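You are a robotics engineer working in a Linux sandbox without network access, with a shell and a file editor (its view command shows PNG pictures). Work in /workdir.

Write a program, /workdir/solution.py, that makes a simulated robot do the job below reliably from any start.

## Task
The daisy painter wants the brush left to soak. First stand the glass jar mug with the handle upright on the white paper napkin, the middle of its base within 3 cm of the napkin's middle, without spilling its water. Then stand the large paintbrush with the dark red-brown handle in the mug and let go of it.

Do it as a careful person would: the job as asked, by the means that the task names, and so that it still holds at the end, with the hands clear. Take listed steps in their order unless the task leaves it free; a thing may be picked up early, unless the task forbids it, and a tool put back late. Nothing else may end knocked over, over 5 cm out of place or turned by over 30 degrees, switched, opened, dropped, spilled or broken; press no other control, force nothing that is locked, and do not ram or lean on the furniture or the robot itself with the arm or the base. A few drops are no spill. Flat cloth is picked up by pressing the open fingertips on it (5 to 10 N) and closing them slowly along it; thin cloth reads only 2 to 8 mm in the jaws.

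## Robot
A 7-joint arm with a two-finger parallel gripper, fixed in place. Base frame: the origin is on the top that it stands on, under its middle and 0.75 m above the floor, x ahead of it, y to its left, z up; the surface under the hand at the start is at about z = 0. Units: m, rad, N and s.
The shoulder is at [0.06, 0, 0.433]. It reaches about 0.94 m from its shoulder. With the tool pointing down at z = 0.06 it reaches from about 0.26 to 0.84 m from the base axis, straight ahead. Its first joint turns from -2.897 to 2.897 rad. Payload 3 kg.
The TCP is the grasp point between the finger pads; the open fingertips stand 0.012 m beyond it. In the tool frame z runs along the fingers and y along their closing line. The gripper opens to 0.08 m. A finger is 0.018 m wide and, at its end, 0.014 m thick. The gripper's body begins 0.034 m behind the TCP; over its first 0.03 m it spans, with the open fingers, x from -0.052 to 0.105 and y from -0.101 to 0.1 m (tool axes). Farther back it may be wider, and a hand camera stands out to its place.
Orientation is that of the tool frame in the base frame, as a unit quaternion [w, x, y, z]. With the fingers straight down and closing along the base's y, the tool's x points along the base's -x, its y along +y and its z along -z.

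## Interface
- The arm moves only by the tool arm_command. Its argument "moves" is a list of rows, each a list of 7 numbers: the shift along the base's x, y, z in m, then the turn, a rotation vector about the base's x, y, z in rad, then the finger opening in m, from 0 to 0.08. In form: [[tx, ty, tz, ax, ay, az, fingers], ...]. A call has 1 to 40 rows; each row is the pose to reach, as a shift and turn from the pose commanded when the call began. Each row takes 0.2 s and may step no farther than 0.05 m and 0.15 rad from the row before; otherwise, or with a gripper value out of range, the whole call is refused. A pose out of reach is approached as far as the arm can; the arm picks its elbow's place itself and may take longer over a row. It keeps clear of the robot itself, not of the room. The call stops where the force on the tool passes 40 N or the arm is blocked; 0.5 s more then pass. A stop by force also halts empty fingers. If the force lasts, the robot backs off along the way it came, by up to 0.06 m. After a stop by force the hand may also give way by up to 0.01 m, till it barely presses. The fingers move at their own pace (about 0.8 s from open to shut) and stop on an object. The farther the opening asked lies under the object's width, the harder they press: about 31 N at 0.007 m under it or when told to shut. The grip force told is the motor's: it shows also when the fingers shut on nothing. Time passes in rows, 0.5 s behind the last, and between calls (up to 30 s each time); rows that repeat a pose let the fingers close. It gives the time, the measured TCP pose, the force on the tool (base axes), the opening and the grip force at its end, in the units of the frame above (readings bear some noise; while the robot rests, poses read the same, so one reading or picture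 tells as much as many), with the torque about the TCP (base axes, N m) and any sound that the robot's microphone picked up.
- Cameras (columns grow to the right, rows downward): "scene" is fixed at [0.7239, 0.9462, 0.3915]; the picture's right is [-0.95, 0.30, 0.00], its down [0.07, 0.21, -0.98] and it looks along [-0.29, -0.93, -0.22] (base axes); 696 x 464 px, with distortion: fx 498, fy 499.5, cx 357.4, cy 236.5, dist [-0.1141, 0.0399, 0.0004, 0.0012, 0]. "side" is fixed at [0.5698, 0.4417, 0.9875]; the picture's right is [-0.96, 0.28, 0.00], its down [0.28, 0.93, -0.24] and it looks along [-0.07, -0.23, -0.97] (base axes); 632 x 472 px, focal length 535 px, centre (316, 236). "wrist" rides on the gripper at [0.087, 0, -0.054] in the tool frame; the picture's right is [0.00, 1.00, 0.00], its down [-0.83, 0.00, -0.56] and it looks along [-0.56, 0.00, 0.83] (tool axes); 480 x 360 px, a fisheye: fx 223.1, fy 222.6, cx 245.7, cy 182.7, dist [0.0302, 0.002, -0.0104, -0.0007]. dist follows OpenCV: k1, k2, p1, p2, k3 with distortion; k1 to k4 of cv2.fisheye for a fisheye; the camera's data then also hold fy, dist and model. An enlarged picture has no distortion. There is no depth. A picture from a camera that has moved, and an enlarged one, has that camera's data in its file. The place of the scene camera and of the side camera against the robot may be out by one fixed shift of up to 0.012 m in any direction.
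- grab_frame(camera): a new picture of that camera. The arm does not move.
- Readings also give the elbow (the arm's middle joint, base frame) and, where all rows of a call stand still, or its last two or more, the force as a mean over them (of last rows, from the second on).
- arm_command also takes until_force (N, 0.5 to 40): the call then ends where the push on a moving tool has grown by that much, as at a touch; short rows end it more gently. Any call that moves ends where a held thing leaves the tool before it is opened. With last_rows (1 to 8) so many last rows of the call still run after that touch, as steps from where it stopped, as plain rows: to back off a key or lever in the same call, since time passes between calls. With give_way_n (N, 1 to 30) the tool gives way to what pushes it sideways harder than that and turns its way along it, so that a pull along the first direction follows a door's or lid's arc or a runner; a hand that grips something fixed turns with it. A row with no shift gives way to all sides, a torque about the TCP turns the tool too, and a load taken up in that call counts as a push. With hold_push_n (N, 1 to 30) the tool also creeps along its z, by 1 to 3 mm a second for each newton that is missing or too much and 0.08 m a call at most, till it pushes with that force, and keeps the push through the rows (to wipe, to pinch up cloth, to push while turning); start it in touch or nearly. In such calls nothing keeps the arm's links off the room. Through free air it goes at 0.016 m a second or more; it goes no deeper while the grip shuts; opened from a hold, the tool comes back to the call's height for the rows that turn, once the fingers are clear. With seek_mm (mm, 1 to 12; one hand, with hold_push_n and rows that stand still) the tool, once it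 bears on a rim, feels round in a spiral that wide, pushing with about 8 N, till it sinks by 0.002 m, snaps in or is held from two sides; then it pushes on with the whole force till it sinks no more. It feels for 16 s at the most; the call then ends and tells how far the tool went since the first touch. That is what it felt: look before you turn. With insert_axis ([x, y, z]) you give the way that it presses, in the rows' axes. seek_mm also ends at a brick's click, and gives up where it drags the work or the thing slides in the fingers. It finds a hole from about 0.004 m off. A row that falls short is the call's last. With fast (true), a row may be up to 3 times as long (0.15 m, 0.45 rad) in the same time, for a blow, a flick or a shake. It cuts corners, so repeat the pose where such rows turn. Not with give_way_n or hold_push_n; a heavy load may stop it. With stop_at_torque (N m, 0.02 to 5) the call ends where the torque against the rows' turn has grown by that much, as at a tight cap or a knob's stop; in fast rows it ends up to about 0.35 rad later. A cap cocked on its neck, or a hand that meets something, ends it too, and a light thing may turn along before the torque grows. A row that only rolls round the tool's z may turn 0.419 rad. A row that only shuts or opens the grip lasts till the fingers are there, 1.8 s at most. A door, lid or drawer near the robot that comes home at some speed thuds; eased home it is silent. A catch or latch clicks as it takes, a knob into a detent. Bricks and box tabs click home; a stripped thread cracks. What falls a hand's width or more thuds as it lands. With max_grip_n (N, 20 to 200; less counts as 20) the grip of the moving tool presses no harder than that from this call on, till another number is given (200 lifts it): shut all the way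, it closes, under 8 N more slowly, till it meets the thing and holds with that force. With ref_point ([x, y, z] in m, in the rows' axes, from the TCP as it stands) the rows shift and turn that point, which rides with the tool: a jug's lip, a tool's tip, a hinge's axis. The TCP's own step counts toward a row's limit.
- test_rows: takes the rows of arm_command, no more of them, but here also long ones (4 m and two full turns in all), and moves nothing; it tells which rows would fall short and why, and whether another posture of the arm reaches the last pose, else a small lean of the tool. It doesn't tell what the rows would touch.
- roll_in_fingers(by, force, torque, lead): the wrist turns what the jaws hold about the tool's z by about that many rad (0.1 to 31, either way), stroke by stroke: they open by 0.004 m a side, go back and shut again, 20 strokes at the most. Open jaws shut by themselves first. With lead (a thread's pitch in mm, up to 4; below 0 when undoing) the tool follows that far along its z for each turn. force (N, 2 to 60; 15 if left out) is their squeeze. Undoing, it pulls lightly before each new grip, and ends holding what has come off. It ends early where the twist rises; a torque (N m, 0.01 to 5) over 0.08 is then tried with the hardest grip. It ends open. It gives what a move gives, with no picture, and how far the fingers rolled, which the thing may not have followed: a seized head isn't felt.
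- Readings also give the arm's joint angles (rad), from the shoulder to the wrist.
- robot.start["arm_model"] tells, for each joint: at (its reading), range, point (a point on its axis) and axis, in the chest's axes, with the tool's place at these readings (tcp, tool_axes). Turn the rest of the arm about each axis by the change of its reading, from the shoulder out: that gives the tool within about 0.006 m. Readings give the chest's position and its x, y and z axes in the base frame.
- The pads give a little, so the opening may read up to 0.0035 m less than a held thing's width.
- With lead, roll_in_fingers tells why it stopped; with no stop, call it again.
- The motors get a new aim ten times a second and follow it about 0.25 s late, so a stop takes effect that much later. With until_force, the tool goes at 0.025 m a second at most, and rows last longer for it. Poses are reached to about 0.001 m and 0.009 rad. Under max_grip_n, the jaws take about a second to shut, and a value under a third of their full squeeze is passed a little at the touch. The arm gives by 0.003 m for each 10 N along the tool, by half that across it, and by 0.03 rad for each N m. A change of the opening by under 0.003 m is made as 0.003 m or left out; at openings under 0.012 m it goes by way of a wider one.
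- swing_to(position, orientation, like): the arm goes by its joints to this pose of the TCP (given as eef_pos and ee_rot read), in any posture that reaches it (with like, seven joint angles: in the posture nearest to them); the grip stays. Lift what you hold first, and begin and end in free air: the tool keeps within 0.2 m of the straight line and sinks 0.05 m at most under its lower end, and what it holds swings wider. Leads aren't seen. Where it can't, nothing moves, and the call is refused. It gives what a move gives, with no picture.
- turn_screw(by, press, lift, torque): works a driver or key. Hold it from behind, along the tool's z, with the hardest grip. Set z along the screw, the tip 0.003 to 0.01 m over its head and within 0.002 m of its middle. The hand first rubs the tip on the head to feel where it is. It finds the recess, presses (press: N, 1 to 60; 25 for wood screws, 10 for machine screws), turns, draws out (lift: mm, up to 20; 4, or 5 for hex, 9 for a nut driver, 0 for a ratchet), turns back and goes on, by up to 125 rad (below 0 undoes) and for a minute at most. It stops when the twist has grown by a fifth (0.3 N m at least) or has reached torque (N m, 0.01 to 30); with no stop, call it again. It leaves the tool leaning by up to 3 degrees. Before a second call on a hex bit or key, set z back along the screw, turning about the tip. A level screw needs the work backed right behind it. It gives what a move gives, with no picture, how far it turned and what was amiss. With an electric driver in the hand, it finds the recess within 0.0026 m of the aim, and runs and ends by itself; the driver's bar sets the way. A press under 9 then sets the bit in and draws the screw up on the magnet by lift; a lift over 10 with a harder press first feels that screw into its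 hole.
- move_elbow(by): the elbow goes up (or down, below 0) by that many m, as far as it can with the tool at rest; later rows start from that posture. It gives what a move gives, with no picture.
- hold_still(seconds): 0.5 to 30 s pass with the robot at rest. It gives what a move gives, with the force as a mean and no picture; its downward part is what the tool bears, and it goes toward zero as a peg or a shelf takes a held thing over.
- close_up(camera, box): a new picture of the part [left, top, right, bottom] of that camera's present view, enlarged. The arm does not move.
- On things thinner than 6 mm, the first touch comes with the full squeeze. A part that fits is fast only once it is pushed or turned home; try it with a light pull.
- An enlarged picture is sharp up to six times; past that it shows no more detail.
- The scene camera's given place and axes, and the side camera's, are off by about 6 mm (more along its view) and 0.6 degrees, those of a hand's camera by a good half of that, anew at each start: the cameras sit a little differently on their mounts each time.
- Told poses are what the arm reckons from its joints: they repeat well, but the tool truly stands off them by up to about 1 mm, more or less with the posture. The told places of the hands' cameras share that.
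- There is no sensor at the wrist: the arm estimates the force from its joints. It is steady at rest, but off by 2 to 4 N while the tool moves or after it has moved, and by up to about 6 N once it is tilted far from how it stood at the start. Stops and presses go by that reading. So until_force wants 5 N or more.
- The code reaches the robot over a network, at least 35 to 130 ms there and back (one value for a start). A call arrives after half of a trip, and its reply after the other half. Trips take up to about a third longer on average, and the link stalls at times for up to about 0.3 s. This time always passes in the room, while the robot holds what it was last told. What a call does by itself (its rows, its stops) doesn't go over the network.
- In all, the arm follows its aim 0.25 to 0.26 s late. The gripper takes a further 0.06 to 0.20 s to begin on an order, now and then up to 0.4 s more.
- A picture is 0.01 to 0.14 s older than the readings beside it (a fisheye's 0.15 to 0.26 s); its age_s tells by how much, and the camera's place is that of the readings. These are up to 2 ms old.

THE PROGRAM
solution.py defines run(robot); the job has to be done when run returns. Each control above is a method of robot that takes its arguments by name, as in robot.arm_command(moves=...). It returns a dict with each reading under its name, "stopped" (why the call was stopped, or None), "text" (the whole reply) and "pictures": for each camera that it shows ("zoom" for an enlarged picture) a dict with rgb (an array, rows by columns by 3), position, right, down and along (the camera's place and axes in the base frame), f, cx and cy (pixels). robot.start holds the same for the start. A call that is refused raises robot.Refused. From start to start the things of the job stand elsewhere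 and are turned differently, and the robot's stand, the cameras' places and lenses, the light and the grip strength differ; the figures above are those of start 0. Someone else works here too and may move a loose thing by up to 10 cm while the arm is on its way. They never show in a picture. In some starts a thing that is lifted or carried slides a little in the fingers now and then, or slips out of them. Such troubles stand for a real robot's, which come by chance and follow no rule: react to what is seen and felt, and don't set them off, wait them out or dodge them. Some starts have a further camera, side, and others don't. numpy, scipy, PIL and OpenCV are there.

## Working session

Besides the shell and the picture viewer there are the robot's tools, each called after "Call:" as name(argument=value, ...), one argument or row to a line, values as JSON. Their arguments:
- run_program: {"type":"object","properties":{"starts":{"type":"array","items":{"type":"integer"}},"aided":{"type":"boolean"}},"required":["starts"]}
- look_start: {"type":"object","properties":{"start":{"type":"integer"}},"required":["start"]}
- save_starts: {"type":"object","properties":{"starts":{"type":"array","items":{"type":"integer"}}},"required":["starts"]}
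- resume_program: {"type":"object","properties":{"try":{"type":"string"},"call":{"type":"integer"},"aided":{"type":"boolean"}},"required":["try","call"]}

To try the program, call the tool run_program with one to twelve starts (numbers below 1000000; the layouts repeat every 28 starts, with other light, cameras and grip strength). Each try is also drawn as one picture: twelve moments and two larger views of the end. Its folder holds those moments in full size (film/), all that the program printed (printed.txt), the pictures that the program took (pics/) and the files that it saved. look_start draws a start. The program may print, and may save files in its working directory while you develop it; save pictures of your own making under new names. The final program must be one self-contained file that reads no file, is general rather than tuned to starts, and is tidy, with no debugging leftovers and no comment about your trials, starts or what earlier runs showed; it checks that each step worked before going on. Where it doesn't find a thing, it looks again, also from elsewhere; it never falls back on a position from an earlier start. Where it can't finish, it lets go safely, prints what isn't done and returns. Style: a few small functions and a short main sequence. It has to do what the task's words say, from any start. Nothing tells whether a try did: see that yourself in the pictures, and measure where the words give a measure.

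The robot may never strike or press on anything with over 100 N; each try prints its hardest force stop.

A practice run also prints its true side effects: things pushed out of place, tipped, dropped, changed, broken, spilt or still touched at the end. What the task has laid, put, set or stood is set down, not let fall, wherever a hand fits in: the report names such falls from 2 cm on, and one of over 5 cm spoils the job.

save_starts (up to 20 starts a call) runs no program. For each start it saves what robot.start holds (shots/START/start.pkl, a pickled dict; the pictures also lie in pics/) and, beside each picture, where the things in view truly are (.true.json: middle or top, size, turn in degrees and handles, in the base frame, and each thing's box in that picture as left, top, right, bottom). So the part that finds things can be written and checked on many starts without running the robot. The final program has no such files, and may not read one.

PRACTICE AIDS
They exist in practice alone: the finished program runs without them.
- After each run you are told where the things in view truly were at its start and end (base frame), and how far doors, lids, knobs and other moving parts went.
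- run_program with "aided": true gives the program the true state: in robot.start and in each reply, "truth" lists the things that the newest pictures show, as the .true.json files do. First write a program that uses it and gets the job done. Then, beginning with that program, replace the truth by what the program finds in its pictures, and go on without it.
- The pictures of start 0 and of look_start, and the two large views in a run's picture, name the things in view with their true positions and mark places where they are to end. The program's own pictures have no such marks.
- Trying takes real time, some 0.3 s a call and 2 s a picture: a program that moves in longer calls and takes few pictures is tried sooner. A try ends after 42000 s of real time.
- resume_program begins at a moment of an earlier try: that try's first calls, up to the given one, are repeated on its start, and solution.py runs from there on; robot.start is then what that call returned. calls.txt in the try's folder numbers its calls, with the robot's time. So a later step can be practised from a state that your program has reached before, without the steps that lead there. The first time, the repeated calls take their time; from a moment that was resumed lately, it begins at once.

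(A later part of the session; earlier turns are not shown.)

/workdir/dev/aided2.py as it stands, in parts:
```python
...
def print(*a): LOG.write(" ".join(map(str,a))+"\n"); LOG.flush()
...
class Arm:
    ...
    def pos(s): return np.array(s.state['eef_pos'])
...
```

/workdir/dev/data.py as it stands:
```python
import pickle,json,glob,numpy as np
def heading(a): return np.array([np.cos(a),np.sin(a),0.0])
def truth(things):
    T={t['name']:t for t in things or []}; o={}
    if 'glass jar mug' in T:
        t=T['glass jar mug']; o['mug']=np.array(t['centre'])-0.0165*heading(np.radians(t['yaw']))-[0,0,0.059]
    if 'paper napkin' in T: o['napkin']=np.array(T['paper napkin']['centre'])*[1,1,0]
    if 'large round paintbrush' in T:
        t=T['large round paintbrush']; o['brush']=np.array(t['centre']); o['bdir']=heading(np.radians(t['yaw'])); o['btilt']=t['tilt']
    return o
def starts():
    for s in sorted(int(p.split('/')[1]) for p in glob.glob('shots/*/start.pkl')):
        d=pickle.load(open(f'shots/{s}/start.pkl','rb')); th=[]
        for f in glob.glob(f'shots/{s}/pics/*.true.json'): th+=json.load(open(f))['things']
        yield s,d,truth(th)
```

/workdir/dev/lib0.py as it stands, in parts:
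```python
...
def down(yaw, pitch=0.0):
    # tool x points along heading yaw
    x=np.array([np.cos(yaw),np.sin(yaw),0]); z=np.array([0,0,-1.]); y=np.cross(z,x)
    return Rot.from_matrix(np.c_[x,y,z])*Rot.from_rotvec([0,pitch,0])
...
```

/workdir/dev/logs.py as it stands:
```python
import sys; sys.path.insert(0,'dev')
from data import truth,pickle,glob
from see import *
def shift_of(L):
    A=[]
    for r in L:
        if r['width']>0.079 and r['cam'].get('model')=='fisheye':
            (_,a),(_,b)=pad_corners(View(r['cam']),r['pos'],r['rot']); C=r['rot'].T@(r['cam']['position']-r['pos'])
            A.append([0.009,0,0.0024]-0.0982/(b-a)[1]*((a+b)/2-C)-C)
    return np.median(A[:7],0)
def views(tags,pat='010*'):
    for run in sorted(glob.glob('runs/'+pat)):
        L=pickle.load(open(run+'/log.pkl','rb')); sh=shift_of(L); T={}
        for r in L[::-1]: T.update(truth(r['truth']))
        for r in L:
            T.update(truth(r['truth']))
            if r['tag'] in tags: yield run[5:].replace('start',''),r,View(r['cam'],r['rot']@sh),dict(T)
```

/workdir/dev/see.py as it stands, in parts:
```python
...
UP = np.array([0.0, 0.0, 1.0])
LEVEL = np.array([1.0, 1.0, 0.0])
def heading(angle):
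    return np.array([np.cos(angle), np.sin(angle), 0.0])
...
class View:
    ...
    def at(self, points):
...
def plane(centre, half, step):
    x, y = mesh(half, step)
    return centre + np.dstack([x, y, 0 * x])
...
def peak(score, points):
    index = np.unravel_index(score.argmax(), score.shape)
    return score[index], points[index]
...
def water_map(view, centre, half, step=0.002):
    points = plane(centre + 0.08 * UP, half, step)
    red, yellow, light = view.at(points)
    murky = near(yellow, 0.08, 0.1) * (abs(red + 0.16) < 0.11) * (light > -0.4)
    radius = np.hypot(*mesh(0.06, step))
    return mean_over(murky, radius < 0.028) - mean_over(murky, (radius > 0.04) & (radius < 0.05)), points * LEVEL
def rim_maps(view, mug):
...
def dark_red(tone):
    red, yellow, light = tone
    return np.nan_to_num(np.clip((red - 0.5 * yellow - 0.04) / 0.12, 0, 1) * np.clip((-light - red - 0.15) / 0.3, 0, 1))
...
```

View /workdir/dev/m.png

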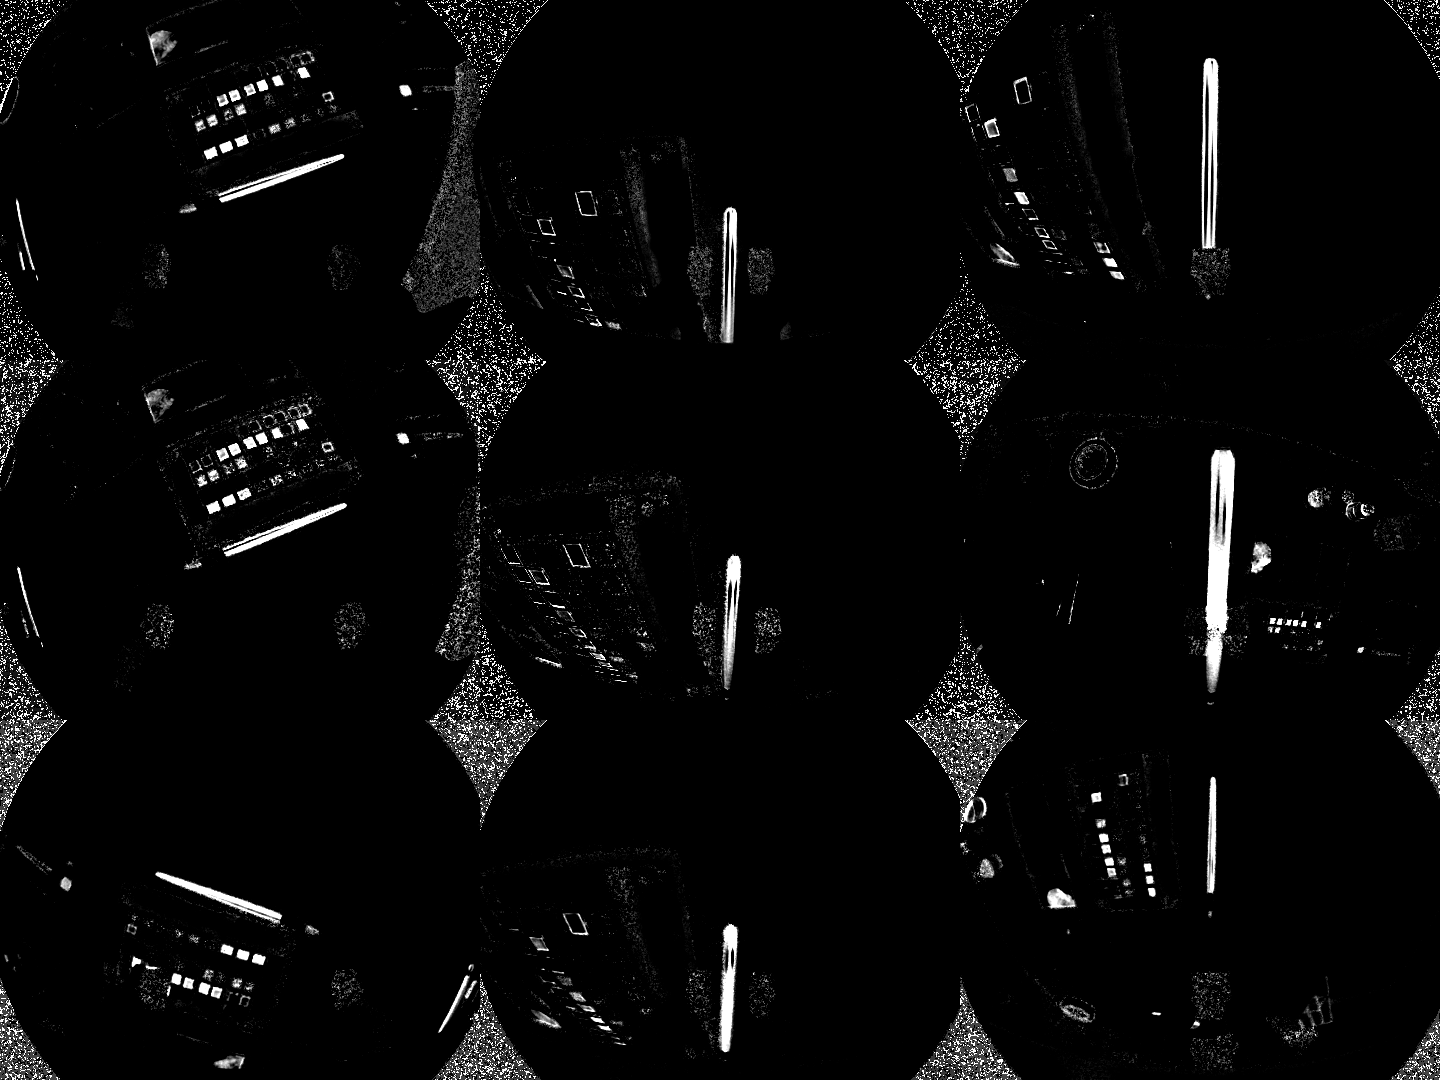

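```bash
cd /workdir && cat > dev/prof.py <<'E'
from logs import *
np.set_printoptions(linewidth=250,precision=2,suppress=True)
S=np.array([-0.004,-0.003,-0.002,-0.001,0,0.001,0.002,0.004,0.007,0.01,0.02,0.03,0.04,0.05,0.06,0.08,0.1,0.12,0.14,0.16,0.166,0.17,0.174]); print(S*1e3)
res={}
for run,r,v,T in views(('brush','brushlow2','held0','aim')):
    t=np.arange(-0.009,0.009,0.0001)
    if r['tag']=='aim':
        if r['width']>0.012: continue
        d=-r['rot'][:,0]; n=r['rot'][:,1]; e=T['brush']-0.1125*d
    else: d=T['bdir']; e=T['brush']-0.1125*d; n=np.cross(UP,d)
    m=dark_red(v.at(e+S[:,None,None]*d+t[None,:,None]*n))>0.5
    res.setdefault(r['tag'],[]).append([np.ptp(t[k])*500 if k.any() else 0 for k in m])
for k,A in res.items(): print(k,np.median(A,0),'\n   sd',np.std(A,0))
E
python3 dev/prof.py
```

```text
[ -4.  -3.  -2.  -1.   0.   1.   2.   4.   7.  10.  20.  30.  40.  50.  60.  80. 100. 120. 140. 160. 166. 170. 174.]
brush [0.   0.75 2.   2.5  2.8  3.05 3.2  3.3  3.5  3.5  3.85 4.15 4.45 4.75 4.85 5.2  5.65 5.9  5.95 5.6  4.95 0.   0.  ] 
   sd [0.49 0.85 1.01 0.57 0.31 0.22 0.24 0.21 0.26 0.23 0.22 0.2  0.24 0.22 0.18 0.13 0.26 0.33 0.37 0.43 1.69 0.   0.  ]
brushlow2 [0.   2.05 2.65 3.07 3.22 3.27 3.3  3.3  3.42 3.5  3.65 3.82 4.05 4.05 4.2  4.37 4.37 4.42 4.25 3.92 3.77 3.15 0.82] 
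   sd [0.86 0.73 0.25 0.16 0.07 0.08 0.05 0.11 0.11 0.08 0.07 0.1  0.12 0.1  0.09 0.16 0.23 0.6  0.7  1.19 1.22 0.83 0.64]
held0 [0.   2.1  2.65 3.   3.15 3.15 3.2  3.25 3.3  3.4  3.55 3.75 3.75 4.27 6.55 4.97 3.8  3.5  3.25 2.77 2.22 2.25 1.47] 
   sd [0.65 0.55 0.19 0.13 0.07 0.05 0.08 0.07 0.09 0.1  0.12 0.15 0.2  0.5  1.15 1.73 0.75 1.3  1.62 1.75 1.71 1.55 1.11]
aim [0.   0.   0.   2.05 2.45 2.8  2.8  2.95 3.05 3.1  3.3  3.3  3.45 3.65 4.45 3.85 4.1  2.35 0.   0.   0.   0.   0.  ] 
   sd [0.   0.   0.82 0.76 0.35 0.37 0.35 0.4  0.18 0.14 0.28 0.22 0.19 0.19 0.14 0.9  1.85 2.18 1.24 1.14 0.94 0.83 0.58]
```

```bash
cd /workdir && cat > dev/tf.py <<'E'
from logs import *
res={}
for run,r,v,T in views(('sweep','mughigh','placed','napkin','brush','mug')):
    c=v.position*LEVEL; half=0.42 if r['tag']=='sweep' else 0.25
    if r['tag']=='mug':
        s,p=max(rim_maps(v,T['mug']),key=lambda a:a[0]); e=(p-T['mug'])*1e3
        f=max(max(rim_maps(v,T['mug']+0.07*heading(a)),key=lambda a:a[0])[0] for a in np.arange(0,6.2,1.57))
        res.setdefault('rim',[]).append((s,e@r['rot'][:,0],e@r['rot'][:,1],e[2],f)); continue
    S,P=water_map(v,c,half); t=T['mug']*LEVEL; D=np.linalg.norm(P-t,axis=-1)
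    s,p=peak(np.where(D<0.04,S,-1),P); fs,fp=peak(np.where(D>0.08,S,-1),P)
    red,yel,light=v.at(plane(p+0.08*UP,0.02,0.002))
    res.setdefault(r['tag'],[]).append((s,np.linalg.norm(p-t)*1e3,fs,np.linalg.norm(t-c),np.mean(light>0),np.mean(red<-0.15)))
np.set_printoptions(linewidth=250,precision=2,suppress=True)
for k,A in res.items():
    A=np.array(A); print(k)
    if k=='rim': print(A.T); continue
    print('  false',np.sort(A[:,2])[::-1][:6]); A=A[A[:,3]<0.42]; A=A[np.argsort(A[:,3])]
    if k in('sweep','mughigh','placed'): print('  true',A[:,0],'\n  err',A[:,1].round(0),'\n ',A[:,3] if k=='sweep' else A[:,4:].T)
E
python3 dev/tf.py
```

```text
sweep
  false [0.35 0.3  0.21 0.15 0.1  0.1 ]
  true [0.92 0.89 0.89 0.82 0.83 0.89 0.73 0.59 0.59 0.6  0.49 0.43 0.6  0.56 0.56 0.6  0.41 0.42 0.5  0.57 0.47 0.5  0.42 0.49 0.55 0.59] 
  err [ 3.  2.  4.  3.  9.  1.  5.  7.  8.  6.  8. 17.  6.  3.  7.  5. 40. 36.  6.  4. 32. 12.  4.  9. 10. 39.] 
  [0.01 0.03 0.05 0.07 0.07 0.08 0.13 0.19 0.2  0.2  0.23 0.25 0.26 0.27 0.27 0.27 0.29 0.29 0.3  0.31 0.32 0.33 0.33 0.33 0.36 0.38]
napkin
  false [0.31 0.17 0.07 0.07 0.06 0.06]
mughigh
  false [0.12 0.06 0.06 0.06 0.06 0.06]
  true [0.85 0.86 0.91 0.87 0.85 0.92 0.96 0.95 0.76 0.91 0.92 0.91 0.93] 
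  err [4. 1. 3. 4. 1. 3. 2. 1. 3. 2. 1. 1. 2.] 
  [[0.   0.   0.   0.   0.   0.   0.   0.   0.   0.   0.   0.   0.  ]
 [0.   0.01 0.   0.   0.   0.   0.   0.   0.   0.   0.   0.   0.01]]
rim
[[ 0.38  0.54  0.51  0.38  0.48  0.35  0.44  0.36  0.36  0.39  0.48  0.47  0.49]
 [ 5.15  0.39  0.39  3.34  5.3   2.54  5.52  5.24  0.99  4.96  0.29  0.98 -0.38]
 [-0.07 -0.92 -0.92  1.35  0.47  0.19  0.87  2.6   0.12  0.52  0.4   0.54 -1.36]
 [ 3.    0.    0.    0.    3.    0.    3.    3.    0.    3.    0.    0.    0.  ]
 [ 0.23  0.25  0.25  0.24  0.25  0.22  0.24  0.25  0.25  0.24  0.23  0.25  0.28]]
placed
  false [0.09 0.07 0.07 0.07 0.07 0.06]
  true [0.88 0.96 0.91 0.97 0.89 0.92 0.94 0.97 0.96 0.94] 
  err [3. 2. 1. 1. 3. 2. 0. 2. 3. 2.] 
  [[1. 1. 1. 1. 1. 1. 1. 1. 1. 1.]
 [1. 1. 1. 1. 1. 1. 1. 1. 1. 1.]]
brush
  false [0.45 0.38 0.26 0.25 0.25 0.25]
```

```bash
cd /workdir && cat > dev/final.py <<'E'
"""Stands the jar mug on the napkin, then stands the large paintbrush in the mug.

Everything is found with the wrist camera. Lengths are in metres, angles in radians.
"""
import cv2
import numpy as np
from scipy.spatial.transform import Rotation

UP = np.array([0.0, 0.0, 1.0])
LEVEL = np.array([1.0, 1.0, 0.0])

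WIDE, NARROW = 0.08, 0.018              # finger openings for the mug and for the brush
PADS = np.array([0.009, 0.0, 0.0024])   # middle of the pads' camera side, tool frame
PAD_SPAN = 0.0982                       # between the pads' outer edges when wide open
NEAREST = 0.37                          # the hand can't rise or sink closer to the base
SAFE_HEIGHT = 0.26                      # of the hand when it crosses the desk
CLOSE_VIEW, WIDE_VIEW = 0.34, 0.52      # camera heights

WATER_HEIGHT, NECK_HEIGHT, RIM_HEIGHT, RIM_RADIUS = 0.08, 0.11, 0.1165, 0.0287
CARRY_HEIGHT = 0.027                    # of the mug's base: just over the flat things
BRUSH_LENGTH, HANDLE_LENGTH, BRUSH_RADIUS = 0.2275, 0.172, 0.005
PINCH_AT, GRIP_AT = 0.017, 0.072        # from the end of the handle
TRIES = 8


class Unfinished(Exception):
    """The job can't be completed."""


# Geometry

def heading(angle):
    return np.array([np.cos(angle), np.sin(angle), 0.0])


def azimuth(vector):
    return np.arctan2(vector[1], vector[0])


def wrap(angle):
    return (angle + np.pi) % (2 * np.pi) - np.pi


def unit(vector):
    return vector / (np.linalg.norm(vector, axis=-1, keepdims=True) + 1e-12)


def distance(a, b=0.0):
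    """Horizontal distance, from the base if only one point is given."""
    return np.linalg.norm((a - b) * LEVEL, axis=-1)


def outside(point, height):
    """The point at that height, moved out to where the hand can rise and sink."""
    return max(distance(point), NEAREST) * heading(azimuth(point)) + height * UP


def tool_rotation(yaw, pitch):
    """Fingers down with the camera side towards yaw; pitch raises the camera side."""
    return Rotation.from_euler("ZXY", [yaw, np.pi, pitch])


def wrist_turn(point, yaw):
    """How far the wrist stands from the middle of its range for this place and yaw."""
    return wrap(yaw - azimuth(point) - 1.25 * np.pi)


def mesh(half, step):
    ticks = np.arange(-round(half / step), round(half / step) + 1) * step
    return np.meshgrid(ticks, ticks, indexing="ij")


def level_grid(centre, half, step):
    x, y = mesh(half, step)
    return centre + np.dstack([x, y, 0 * x])


# Pictures

def tones(rgb):
    """Redness, yellowness and lightness on a log scale."""
    red, green, blue = np.moveaxis(np.log(rgb.astype(np.float32) + 4), -1, 0)
    return np.dstack([red - green, green - blue, green])


def desk_tone(rgb):
    """The commonest warm tone in the picture."""
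    pixels = tones(cv2.blur(rgb, (5, 5)))[::3, ::3].reshape(-1, 3)
    warm = (pixels[:, 0] > 0.02) & (pixels[:, 1] > 0.22) & (pixels[:, 2] > 3.5)
    pixels = pixels[warm] if warm.any() else pixels
    tone = np.median(pixels, axis=0)
    for _ in range(5):
        spread = np.abs((pixels - tone) / [0.04, 0.08, 0.6]).max(axis=1)
        tone = np.median(pixels[spread <= max(1, spread.min())], axis=0)
    return tone


class View:
    """A fisheye picture with tones relative to the desk, which cancels light and colour cast."""

    def __init__(self, camera):
        self.camera, self.position = camera, np.array(camera["position"])
        self.tones = tones(camera["rgb"]) - desk_tone(camera["rgb"])

    def at(self, points):
        """The three tones seen at a 2-D array of points; NaN outside the picture."""
        camera = self.camera
        axes = np.c_[camera["right"], camera["down"], camera["along"]]
        x, y, z = np.moveaxis((points - self.position) @ axes, -1, 0)
        off_axis = np.hypot(x, y) + 1e-9
        angle = np.arctan2(off_axis, z)
        scale = angle * np.polyval([*camera["dist"][::-1], 1], angle ** 2) / off_axis
        column = np.float32(np.where(angle < 1.05, camera["f"] * scale * x + camera["cx"], -9))
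        row = np.float32(camera["fy"] * scale * y + camera["cy"])
        seen = cv2.remap(self.tones, column, row, cv2.INTER_LINEAR, borderValue=(np.nan,) * 3)
        return np.moveaxis(seen, -1, 0)


def near(value, wanted, spread):
    return np.exp(-0.5 * ((value - wanted) / spread) ** 2)


def contrast(layer, inside, around, other_layer=None):
    """Everywhere: the mean of a layer under one mask, less its (or another's) mean under a second."""
    def mean(values, mask):
        return cv2.filter2D(np.float32(np.nan_to_num(values)), -1, np.float32(mask / mask.sum()),
                            borderType=cv2.BORDER_CONSTANT)
    return mean(layer, inside) - mean(layer if other_layer is None else other_layer, around)


def peak(score, points):
    index = np.unravel_index(score.argmax(), score.shape)
    return score[index], points[index]


def best(candidates):
    return max(candidates, key=lambda candidate: candidate[0])


def camera_shift(view, pos, rot):
    """The camera's mounting error in the tool frame, from where the open finger pads appear."""
    u, v = mesh(0.01, 0.00025)
    pad = (u < 0) & (u > -0.003) & (abs(v) < 0.0066)
    border = (abs(u) < 0.003) & (abs(v) < 0.009) & ~pad
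    u, v = mesh(0.02, 0.00025)
    edges = []
    for side in (-1, 1):
        points = PADS + np.dstack([0 * u, side * (PAD_SPAN / 2 + u), v])
        score = contrast(view.at(pos + points @ rot.as_matrix().T)[2], border, pad)
        edges.append(peak(score * (np.maximum(abs(u), abs(v)) < 0.01), points)[1])
    told = rot.inv().apply(view.position - pos)
    return PADS - PAD_SPAN / (edges[1] - edges[0])[1] * (np.mean(edges, axis=0) - told) - told


# Finding things. Each find_ function gives a score of up to about 1 and a place on the desk.

def find_napkin(view, half):
    """A cream square with little that is pale around it."""
    points = level_grid(view.position * LEVEL + 0.004 * UP, half, 0.003)
    red, yellow, light = view.at(points)
    cream = near(red, -0.15, 0.05) * near(yellow, -0.23, 0.08) * (light > 0.15)
    pale = (yellow < -0.12) & (light > 0.1)
    x, y = mesh(0.08, 0.003)
    squares = [np.maximum(abs(x * c + y * s), abs(y * c - x * s))
               for c, s, _ in map(heading, np.arange(8) * np.pi / 16)]
    return best(peak(contrast(cream, square < 0.042, abs(square - 0.0515) < 0.0045, pale), points * LEVEL)
                for square in squares)


def find_mug(view, half):
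    """The disc of murky green painting water."""
    points = level_grid(view.position * LEVEL + WATER_HEIGHT * UP, half, 0.002)
    red, yellow, light = view.at(points)
    murky = near(yellow, 0.08, 0.1) * (abs(red + 0.16) < 0.11) * (light > -0.4)
    radius = np.hypot(*mesh(0.05, 0.002))
    return peak(contrast(murky, radius < 0.028, abs(radius - 0.045) < 0.005), points * LEVEL)


def find_handle(view, half):
    """A long, thin, dark red line; its direction comes as a third value."""
    points = level_grid(view.position * LEVEL + BRUSH_RADIUS * UP, half, 0.002)
    paint = dark_red(view, points)
    x, y = mesh(HANDLE_LENGTH / 2, 0.002)
    lines = []
    for way in map(heading, np.arange(60) * np.pi / 60):
        within = abs(x * way[0] + y * way[1]) < HANDLE_LENGTH / 2
        across = abs(y * way[0] - x * way[1])
        score = contrast(paint, within & (across < 0.0035), within & (abs(across - 0.011) < 0.002))
        lines.append((*peak(score, points), way))
    return best(lines)


def dark_red(view, points):
    red, yellow, light = view.at(points)
    return np.nan_to_num(np.clip((red - 0.5 * yellow - 0.04) / 0.12, 0, 1)
                         * np.clip((-light - red - 0.15) / 0.3, 0, 1))


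def rim_foot(view, mug):
    """Where the mug's base is, height included, from the dark ring of its rim in a slanted view."""
    radius = abs(np.hypot(*mesh(0.032, 0.0005)) - RIM_RADIUS)
    close = np.hypot(*mesh(0.062, 0.0005)) < 0.03
    rings = []
    for foot in np.arange(0, 0.02, 0.003):
        points = level_grid(mug * LEVEL + (RIM_HEIGHT + foot) * UP, 0.062, 0.0005)
        light = np.nan_to_num(view.at(points)[2])
        thin_dark = np.clip(cv2.GaussianBlur(light, (0, 0), 4) - light, -0.15, 0.15)
        rings.append(peak(close * contrast(thin_dark, radius < 0.0008, radius < 0.003), points))
    return best(rings)[1] - RIM_HEIGHT * UP


def stands_on_paper(view, mug):
    """White paper shines through all of the water."""
    red, _, light = view.at(level_grid(mug + WATER_HEIGHT * UP, 0.016, 0.002))
    return np.mean((red < -0.145) | (light > 0.03)) > 0.85


def handle_score(view, ends, ways, across, length):
    """How well the outline of the handle's first part matches, for each of many poses."""
    def paint(along, aside):
        axis = ends[:, None] + along[:, None] * ways[:, None]
        return dark_red(view, axis + np.reshape(aside, (-1, 1)) * across).mean(axis=1)
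    along, cap = np.linspace(0.003, length, 30), np.linspace(0, 0.006, 12)
    radius = np.interp(along, [0, 0.02, 0.06, 0.12], [0.0032, 0.0037, 0.0043, 0.0052])
    sides = [paint(along, k * radius) - paint(along, (k + np.sign(k)) * radius)
             for k in (-0.95, -0.75, -0.5, 0.5, 0.75, 0.95)]
    caps = [paint(cap, aside) - paint(-cap, aside) for aside in (-0.002, 0.0, 0.002)]
    return 0.7 * np.mean(sides, axis=0) + 0.3 * np.mean(caps, axis=0)


def fit_handle(view, end, way, length):
    """Refines a guess of the handle's end and direction; gives score, end and direction."""
    across = unit(np.cross(UP, way))
    random, pair = np.random.default_rng(0), np.array([end, end + length * way])
    for spread in 0.005 * 0.7 ** np.arange(8):
        pairs = pair + random.normal(0, spread, (300, 2, 2)) @ [way, across]
        score = handle_score(view, pairs[:, 0], unit(pairs[:, 1] - pairs[:, 0]), across, length)
        pair = pairs[np.argsort(score)[-10:]].mean(axis=0)
    return score.max(), pair[0], unit(pair[1] - pair[0])


def brush_pose(view, middle, line):
    """The handle's end and the direction to the bristles, which follow a bright ferrule."""
    poses = []
    for way in (line, -line):
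        score, end, way = fit_handle(view, middle - HANDLE_LENGTH / 2 * way, way, 0.16)
        along = HANDLE_LENGTH + np.linspace([0.004, 0.032], [0.026, 0.045], 10).T
        ferrule, bristles = np.nan_to_num(view.at(end + along[..., None] * way)[2]).clip(-1, 0).mean(axis=1)
        poses.append((score + 0.4 * (ferrule - bristles), end, way))
    return best(poses)[1:]


def bare_desk(view, spot, way, side):
    """Whether there is room for a finger on that side of the handle."""
    along, aside = np.meshgrid(np.linspace(-0.012, 0.012, 12), np.linspace(0.012, 0.028, 12))
    red, yellow, _ = view.at(spot + along[..., None] * way + aside[..., None] * side)
    return np.mean((abs(red) < 0.1) & (abs(yellow) < 0.17)) > 0.8


def handle_in_mug(view, mug):
    """Whether a dark red handle leans out over the mug's rim."""
    rise = np.linspace(0.015, 0.08, 20)[:, None]
    lines = [mug + RIM_HEIGHT * UP + 0.022 * way + rise * (UP + lean * way)
             for way in map(heading, np.arange(72) * np.pi / 36) for lean in (0.2, 0.3, 0.4, 0.5)]
    return dark_red(view, np.array(lines)).mean(axis=1).max() > 0.55


# The arm

class Arm:
    def __init__(self, robot):
        self.robot, self.opening = robot, WIDE
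        self.read(robot.start)
        start = View(robot.start["pictures"]["wrist"])
        self.camera = self.rot.inv().apply(start.position - self.pos)
        self.shifts = [camera_shift(start, self.pos, self.rot)]
        self.last_seen = {}

    def read(self, state):
        self.pos, self.width = np.array(state["eef_pos"]), state["gripper_width"]
        self.rot = Rotation.from_quat(np.roll(state["ee_rot"], -1))
        x, y, z = self.rot.as_matrix().T
        self.yaw, self.pitch = azimuth(np.cross(UP, y)), np.arctan2(x[2], -z[2])
        return not state.get("stopped")

    def move(self, pos, yaw=None, pitch=None, speed=0.2, **options):
        """A smooth move round the base; tells whether it arrived without a stop."""
        def polar(point, yaw, pitch):
            return np.array([distance(point), azimuth(point), point[2], wrist_turn(point, yaw), pitch])
        start = polar(self.pos, self.yaw, self.pitch)
        change = polar(pos, self.yaw if yaw is None else yaw, self.pitch if pitch is None else pitch) - start
        length = np.linalg.norm(change[:3] * [1, max(start[0], distance(pos)), 1])
        turn = np.hypot(change[1] + change[3], change[4])
        count = int(max(length / (0.2 * speed), turn / (0.45 * speed))) + 2
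        share = np.arange(1, count + 1) / count
        share -= (0.2 if speed >= 0.2 else 0.5) * np.sin(2 * np.pi * share) / (2 * np.pi)
        path = [(r * heading(a) + z * UP, tool_rotation(a + turn + 1.25 * np.pi, pitch))
                for r, a, z, turn, pitch in start + share[:, None] * change]
        for first in range(0, count, 39):
            rows = [[*(point - self.pos), *(rot * self.rot.inv()).as_rotvec(), self.opening]
                    for point, rot in path[first:first + 39]]
            if not self.read(self.robot.arm_command(moves=np.array(rows + rows[-1:]).tolist(), **options)):
                return False
        return np.linalg.norm(self.pos - pos) < 0.006

    def travel(self, pos, yaw, pitch):
        """Up, across and down; tells whether it arrived."""
        height = max(self.pos[2], pos[2], SAFE_HEIGHT)
        legs = [(outside(self.pos, z), self.yaw, self.pitch) for z in (max(self.pos[2], 0.1), height)]
        legs += [(outside(pos, z), yaw, pitch) for z in (height, max(pos[2], 0.1))] + [(pos, yaw, pitch)]
        for point, yaw, pitch in legs:
            there = np.linalg.norm(point - self.pos) < 0.003 and abs(wrap(yaw - self.yaw)) + abs(pitch - self.pitch) < 0.03
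            if not there and not self.move(point, yaw, pitch):
                return False
        return True

    def touch_down(self, pos, force):
        return self.move(pos, speed=0.05, until_force=force)

    def grip(self, opening):
        self.opening = opening
        self.read(self.robot.arm_command(moves=[[0, 0, 0, 0, 0, 0, opening]] * 2))
        return self.width

    def look(self):
        view = View(self.robot.grab_frame(camera="wrist")["pictures"]["wrist"])
        if self.width > WIDE - 0.001:
            self.shifts.append(camera_shift(view, self.pos, self.rot))
        view.position += self.rot.apply(np.median(self.shifts, axis=0))
        return view

    def look_down(self, point, height):
        """A view from straight above the point."""
        yaw, pitch = azimuth(point) - np.pi / 2, 0.4
        self.travel(outside(point, height) - tool_rotation(yaw, pitch).apply(self.camera), yaw, pitch)
        return self.look()


# Searching

def guesses(arm, find, least):
    """Where the thing was last seen, then what wide views round the base suggest."""
    if find in arm.last_seen:
        yield arm.last_seen[find]
    for reach in (0.48, 0.4):
        for angle in sorted(np.arange(-3, 4) * 0.6, key=lambda a: abs(a - azimuth(arm.pos) - 0.2)):
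            score, place = find(arm.look_down(reach * heading(angle), WIDE_VIEW), 0.42)[:2]
            if score > least and distance(place) < 0.86:
                yield place


def locate(arm, find, name, glimpse, sure):
    """Finds a thing and measures it from straight above; gives the view and what find gives."""
    for place in guesses(arm, find, glimpse):
        for _ in range(3):
            view = arm.look_down(place, CLOSE_VIEW)
            score, *found = find(view, 0.26)
            if score < glimpse:
                break
            place = found[0]
            if score > sure and distance(outside(place, 0), view.position) < 0.04:
                arm.last_seen[find] = place
                return view, *found
    raise Unfinished(f"the {name} was not found")


# The mug

def grasp_mug(arm, mug, side):
    """Takes the mug by its neck from above, the fingers closing along side."""
    yaw = min(azimuth(side) + np.array([-0.5, 0.5]) * np.pi, key=lambda yaw: abs(wrist_turn(mug, yaw)))
    if not arm.travel(mug + (NECK_HEIGHT + 0.045) * UP, yaw, 0.0):
        return False
    foot = rim_foot(arm.look(), mug)
    if distance(foot, mug) > 0.011:
        return False
    neck = (mug + foot * LEVEL) / 2 + (foot[2] + NECK_HEIGHT) * UP
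    arm.move(neck * LEVEL + arm.pos[2] * UP)
    arm.touch_down(neck, 8)
    if arm.pos[2] < neck[2] + 0.008 and abs(arm.grip(0.0) - 2 * RIM_RADIUS - 0.004) < 0.006:
        return True
    arm.grip(WIDE)
    return False


def carry_mug(arm, napkin, side):
    """Carries the mug low and slowly, looks for the napkin once more beside it, and sets it down."""
    def carry(point):
        return arm.move(point * LEVEL + (NECK_HEIGHT + CARRY_HEIGHT) * UP, speed=0.04)
    origin = arm.pos
    if carry(origin) and carry(napkin + 0.125 * side):
        score, napkin = find_napkin(arm.look(), 0.3)
        if score > 0.6:
            arm.last_seen[find_napkin] = napkin
        carry(napkin if score > 0.6 else origin)
    set_down(arm, NECK_HEIGHT - 0.006, WIDE)
    arm.last_seen[find_mug] = arm.pos * LEVEL


def set_down(arm, lowest, opening):
    """Lowers what is held till it rests, lets go and rises; empty fingers rise first."""
    if arm.width > 0.003:
        for _ in range(2):
            if arm.pos[2] > lowest + 0.012:
                arm.touch_down(arm.pos * LEVEL + lowest * UP, 8)
        arm.grip(opening)
    arm.move(arm.pos + 0.04 * UP)
    arm.grip(WIDE)


def stand_mug_on_napkin(arm):
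    """Gives the mug's place once it is seen to stand on the middle of the napkin."""
    for _ in range(TRIES):
        mug, napkin = arm.last_seen.get(find_mug), arm.last_seen.get(find_napkin)
        if mug is None or distance(mug, napkin) > 0.1:
            _, napkin = locate(arm, find_napkin, "napkin", 0.5, 0.6)
        view, mug = locate(arm, find_mug, "mug", 0.38, 0.62)
        if distance(mug, napkin) < 0.02 and stands_on_paper(view, mug):
            return mug
        side = unit(mug - napkin if distance(mug, napkin) > 0.1 else -napkin)
        if grasp_mug(arm, mug, side):
            carry_mug(arm, napkin, side)
    raise Unfinished("the mug does not stand on the napkin, and the brush is not in it")


# The brush

def hover(arm, end, way, along):
    """Brings the fingers over the handle and measures that spot again from close by."""
    spot = end + along * way
    inward = np.clip(5 * (0.33 - distance(spot)), 0, 0.35) * (way @ unit(spot))
    arm.grip(NARROW)
    if arm.travel(spot * LEVEL + 0.042 * UP, azimuth(-way), inward):
        score, end, way = fit_handle(arm.look(), end, way, 0.09)
        if score > 0.4:
            return (end + along * way) * LEVEL
    return None


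def pull_brush_clear(arm, end, way, free_side):
    """Pinches the thin end, where a finger fits beside it, and slides the brush to the free side."""
    spot, offset = hover(arm, end, way, PINCH_AT), 0.005
    for _ in range(0 if spot is None else 4):
        arm.move(spot + offset * free_side + 0.034 * UP, speed=0.05)
        arm.touch_down(spot + offset * free_side + 0.013 * UP, 7)
        if arm.pos[2] < 0.0165:
            if arm.grip(0.0) > 0.003:
                arm.move(arm.pos + 0.022 * free_side + 0.0005 * UP, speed=0.05)
            arm.grip(NARROW)
            break
        landed_on_neighbour = arm.pos[2] > 0.023
        offset += 0.0013 if landed_on_neighbour else -0.001
    arm.move(arm.pos * LEVEL + 0.045 * UP)


def grasp_brush(arm, mug):
    """Takes the brush by its handle; gives the handle's end and direction, or None."""
    for _ in range(3):
        view, middle, line = locate(arm, find_handle, "brush", 0.55, 0.62)
        end, way = brush_pose(view, middle, line)
        spot, across = end + GRIP_AT * way, np.cross(UP, way)
        if distance(spot, mug) < 0.16:
            raise Unfinished("the brush lies too close to the mug to be picked up")
        free = [side for side in (across, -across) if bare_desk(view, spot, way, side)]
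        if len(free) != 1:
            break
        pull_brush_clear(arm, end, way, free[0])
    spot = hover(arm, end, way, GRIP_AT)
    if spot is not None:
        arm.move(spot + 0.034 * UP, speed=0.05)
        arm.touch_down(spot + 0.0105 * UP, 6)
        if 0.005 < arm.grip(0.0) < 0.012:
            return fit_handle(arm.look(), arm.pos + 0.007 * -UP - GRIP_AT * way, way, 0.045)[1], way
        arm.grip(NARROW)
    return None


def insert_brush(arm, mug, end, way):
    """Stands the held brush in the mug and lets go; False if it slips or the mug has moved."""
    lean, to_tool = arm.pitch, arm.rot.inv()
    end, way = to_tool.apply(end - arm.pos), to_tool.apply(way)
    yaw = azimuth(mug) - np.pi / 4

    def tip_to(height, aside, pitch, **options):
        tip = tool_rotation(yaw, lean + pitch).apply((end + BRUSH_LENGTH * way) * [1, 0, 1])
        return arm.move(mug + height * UP - aside * heading(yaw) - tip, yaw, lean + pitch, **options)

    def mug_in_place():
        score, place = find_mug(arm.look(), 0.2)
        return score > 0.38 and distance(place, mug) < 0.015

    def brush_in_place():
        expected = arm.pos + arm.rot.apply(end)
        score, seen, _ = fit_handle(arm.look(), expected, arm.rot.apply(way), 0.045)
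        return score < 0.3 or np.linalg.norm(seen - expected) < 0.0045

    beside = mug + 0.07 * heading(yaw + np.pi / 2)
    if not (arm.move(arm.pos + 0.05 * UP, speed=0.05) and arm.travel(beside + SAFE_HEIGHT * UP, yaw, lean)
            and arm.move(beside + 0.36 * UP, yaw, lean + 0.6) and mug_in_place()
            and tip_to(0.15, 0.006, 1.4) and brush_in_place()):
        return False
    tip_to(0.016, 0.018, 1.4, speed=0.08, until_force=8)
    if arm.width < 0.003 or arm.pos[2] > BRUSH_LENGTH - GRIP_AT + 0.04:
        tip_to(0.16, 0.006, 1.4, speed=0.08)
        return False
    tip_to(0.016, 0.02, 1.25, speed=0.08, until_force=8)
    arm.grip(0.05)
    arm.move(arm.pos - arm.rot.apply([0, 0, 0.08]) + 0.03 * UP)
    return True


def stand_brush_in_mug(arm, mug):
    """One try with the brush; tells whether it is then seen standing in the mug."""
    held = grasp_brush(arm, mug)
    if held is None:
        return False
    origin, yaw, pitch = arm.pos, arm.yaw, arm.pitch
    if not insert_brush(arm, mug, *held):
        if arm.pitch > pitch + 0.3:
            arm.move(arm.pos * LEVEL + 0.36 * UP, pitch=pitch + 0.6)
        if arm.width > 0.003:
            arm.travel(origin + 0.03 * UP, yaw, pitch)
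            set_down(arm, origin[2], NARROW)
            return False
        if distance(arm.pos, mug) > 0.1:
            return False
    arm.move(arm.pos * LEVEL + 0.34 * UP, pitch=0.9)
    return handle_in_mug(arm.look(), mug) or handle_in_mug(arm.look_down(0.8 * mug, 0.42), mug)


def run(robot):
    arm = Arm(robot)
    try:
        for _ in range(TRIES):
            mug = stand_mug_on_napkin(arm)
            if stand_brush_in_mug(arm, mug):
                return
        raise Unfinished("the brush does not stand in the mug")
    except (Unfinished, robot.Refused) as reason:
        if arm.opening == 0 and arm.width > 0.003:
            set_down(arm, 0.012, WIDE)
        arm.move(outside(arm.pos, max(arm.pos[2], SAFE_HEIGHT)))
        print("Not done:", reason)
E
cat > dev/shim.py <<'E'


import pickle as _pickle, sys as _sys
_run = run
def _fmt(v):
    if isinstance(v, (tuple, list)): return "(" + ", ".join(_fmt(x) for x in v) + ")"
    if isinstance(v, np.ndarray): return str(np.round(v, 4).tolist())
    if isinstance(v, (float, np.floating)): return f"{v:.3f}"
    if isinstance(v, (View, Arm)): return "."
    return getattr(v, "__name__", str(v))
def run(robot):
    out = open("trace.txt", "w"); log = []; last = [robot.start]
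    def say(*a): out.write(" ".join(map(str, a)) + "\n"); out.flush()
    class Proxy:
        start = robot.start; Refused = robot.Refused
        def arm_command(self, **k):
            s = last[0] = robot.arm_command(**k)
            say(f"  {s['time_s']:.1f} mv n{len(k['moves'])}", s["eef_pos"], "F", s["contact_force"], "w", s["gripper_width"], "ff", s["finger_force"], s["stopped"] or "", s.get("heard") or "")
            return s
        def grab_frame(self, **k):
            s = robot.grab_frame(**k); p = last[0]; f = _sys._getframe(2)
            tag = f.f_code.co_name if f.f_code.co_name != "look_down" else f.f_back.f_code.co_name
            log.append(dict(tag=tag, cam=s["pictures"]["wrist"], truth=s.get("truth"), pos=np.array(p["eef_pos"]), rot=Rotation.from_quat(np.roll(p["ee_rot"], -1)).as_matrix(), width=p["gripper_width"]))
            say("look", len(log) - 1, tag, *[f"{t['name'][-5:]}{t['centre']}{t.get('yaw', '')}" for t in s.get("truth") or [] if t["name"] in ("glass jar mug", "paper napkin", "large round paintbrush")])
            return s
    G = globals()
    def spy(name):
        f = G[name]
        def g(*a, **k):
            r = f(*a, **k); say(" ", name, "->", _fmt(r)); return r
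        g.__name__ = name; G[name] = g
    for n in "find_napkin find_mug find_handle rim_foot stands_on_paper fit_handle brush_pose bare_desk handle_in_mug grasp_mug hover grasp_brush insert_brush stand_brush_in_mug stand_mug_on_napkin".split():
        if n in G and not getattr(G[n], "_spied", 0): spy(n); G[n]._spied = 1
    try: _run(Proxy())
    finally: _pickle.dump(log, open("log.pkl", "wb"))
E
cat > dev/t1.py <<'E'
import sys; sys.path.insert(0,'dev')
from data import truth,pickle,glob
from final import *
np.set_printoptions(linewidth=250,precision=2,suppress=True)
res={}; rng=np.random.default_rng(1)
for run_ in sorted(glob.glob('runs/010*')):
    L=pickle.load(open(run_+'/log.pkl','rb')); T={}
    sh=np.median([camera_shift(View(r['cam']),r['pos'],Rotation.from_matrix(r['rot'])) for r in L[:7]],0)
    for r in L[::-1]: T.update(truth(r['truth']))
    for r in L:
        T.update(truth(r['truth'])); v=View(r['cam']); v.position+=r['rot']@sh; tag=r['tag']; add=lambda *a: res.setdefault(tag,[]).append(a)
        d=T['bdir']; e=T['brush']-0.115*d; n=np.cross(UP,d); R=r['rot']
        if tag=='mug':
            p=(rim_foot(v,T['mug'])-T['mug'])*1e3; add(p@R[:,0],p@R[:,1],p[2])
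        if tag=='brush':
            s,m,l=find_handle(v,0.26); p,w=brush_pose(v,m,l); add(s,(p-e)@d*1e3,(p-e)@n*1e3,w@d,*[bare_desk(v,p+0.072*w,w,k*n) for k in (1,-1)])
        if tag in('brushlow','brushlow2'):
            s,p,w=fit_handle(v,e+rng.normal(size=3)*0.003*LEVEL,d,0.09); a=0.017 if tag=='brushlow' else 0.072; add(s,(p-e)@d*1e3,(p+a*w-e)@n*1e3)
        if tag in('held0','aim') and r['width']<0.012:
            s,p,w=fit_handle(v,r['pos']+R@[0.072,0,0.007],-R[:,0],0.045); add(s,*(R.T@(p-r['pos'])*1e3)[:2])
        if tag in('back','back2','placed'):
            rise = np.linspace(0.015, 0.08, 20)[:, None]
            lines = [T['mug']*LEVEL + RIM_HEIGHT * UP + 0.022 * way + rise * (UP + lean * way) for way in map(heading, np.arange(72) * np.pi / 36) for lean in (0.2, 0.3, 0.4, 0.5)]
            add(dark_red(v, np.array(lines)).mean(axis=1).max())
for k,A in res.items(): print(k); print(np.array(A,float).T)
E
python3 dev/t1.py
```

```text
mug
[[ 4.72  0.39  0.39  2.93  5.3   2.54  5.52  0.    0.99  4.96  0.7   1.39 -1.06]
 [ 0.18 -0.92 -0.92  1.63  0.47  0.19  0.87  0.    0.12  0.52  0.11  0.26 -1.17]
 [ 3.    0.    0.    0.    3.    0.    3.    0.    0.    3.    0.    0.    0.  ]]
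placed
[[0.22 0.21 0.19 0.17 0.2  0.2  0.18 0.19 0.22 0.18]]
brush
[[ 0.84  0.94  0.9   0.82  0.86  0.75  0.88  0.8   0.92  0.9   0.93  0.82  0.9   0.94  0.85  0.88  0.85]
 [-0.15  0.26  0.37 -1.09  0.16  0.66 -1.91  1.34  0.9   1.61  2.04 -0.64 -0.02  0.25 -0.44 -0.3  -0.78]
 [-0.86  2.61  1.94  0.3  -0.77 -0.2  -1.13 -1.01  2.19 -1.11  0.66  0.01  2.7   1.32  2.18  1.3   1.19]
 [ 1.    1.    1.    1.    1.    1.    1.    1.    1.    1.    1.    1.    1.    1.    1.    1.    1.  ]
 [ 1.    1.    1.    1.    1.    1.    1.    1.    1.    1.    1.    1.    1.    1.    1.    1.    1.  ]
 [ 0.    0.    1.    0.    1.    0.    0.    0.    0.    1.    1.    0.    0.    1.    1.    1.    0.  ]]
brushlow
[[ 0.74  0.8   0.66  0.7   0.71  0.71  0.77  0.69  0.78  0.77]
 [-2.8  -2.04 -2.92 -2.92 -3.96 -1.51 -2.52 -2.51 -3.07 -2.49]
 [ 0.05  0.86  0.46 -0.47 -0.53 -0.15  0.38 -0.02  1.31 -0.01]]
brushlow2
[[ 0.84  0.87  0.88  0.76  0.76  0.83  0.83  0.84  0.86  0.87  0.87  0.81  0.87  0.89  0.89  0.85]
 [-1.29 -0.99 -0.56 -1.54 -0.4  -1.65 -2.08  0.19 -0.47 -0.45 -0.24 -1.09 -0.32 -0.39 -1.26 -0.5 ]
 [-0.41  0.28  0.59  0.76  0.39 -0.22 -0.8   0.17 -0.29 -1.23 -0.18  0.13  0.19  0.28  0.44 -1.31]]
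held0
[[ 0.84  0.86  0.86  0.79  0.76  0.82  0.84  0.83  0.85  0.85  0.85  0.82  0.86  0.86  0.85  0.84]
 [72.92 73.73 72.95 74.22 72.8  72.74 73.89 71.96 73.44 72.58 72.95 72.55 73.05 72.26 73.96 73.96]
 [-1.01  0.31  1.12 -0.88 -0.91 -0.91  0.17 -1.58  0.14  0.57  0.84 -0.57 -0.72 -0.56  0.54  0.14]]
aim
[[ 0.67  0.74  0.65  0.57  0.73  0.61  0.78  0.66  0.68]
 [71.59 69.62 70.72 70.49 72.54 70.43 69.79 70.74 72.96]
 [-0.62  0.55 -0.41 -0.01  0.08 -0.92 -0.53 -0.35  0.52]]
back
[[1.   1.   1.   1.   1.   1.   1.   1.   0.26 1.  ]]
back2
[[1.   1.   1.   1.   1.   1.   1.   1.   0.35 1.  ]]
```

```bash
cd /workdir && sed -i 's/< 0.0045$/< 0.0055/; s/mean(axis=1).max() > 0.55/mean(axis=1).max() > 0.7/' dev/final.py && grep -n "0.0055\|> 0.7$" dev/final.py; cat dev/final.py dev/shim.py > solution.py; python3 - <<'E'
import sys; sys.path.insert(0,'dev')
from data import *
g={}
for s,d,t in starts():
    if s<28: g.setdefault(tuple(t['brush'][:2]),[]).append((s,round(float(np.linalg.norm(t['mug'][:2])),2)))
for k,v in g.items(): print(np.array(k),v)
E
```

```text
265:    return dark_red(view, np.array(lines)).mean(axis=1).max() > 0.7
495:        return score < 0.3 or np.linalg.norm(seen - expected) < 0.0055
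[0.417 0.155] [(0, 0.75), (7, 0.45), (10, 0.44), (14, 0.56), (19, 0.41), (21, 0.73), (22, 0.69), (23, 0.5), (27, 0.76)]
[0.347 0.084] [(1, 0.59), (16, 0.39), (18, 0.37), (26, 0.5)]
[0.596 0.186] [(2, 0.39), (4, 0.61), (6, 0.48), (9, 0.64)]
[0.417 0.154] [(3, 0.71), (25, 0.71)]
[0.347 0.155] [(5, 0.54), (13, 0.44), (20, 0.47), (24, 0.53)]
[0.29  0.553] [(8, 0.5)]
[0.546 0.186] [(11, 0.43), (15, 0.53), (17, 0.38)]
[0.496 0.186] [(12, 0.49)]
```

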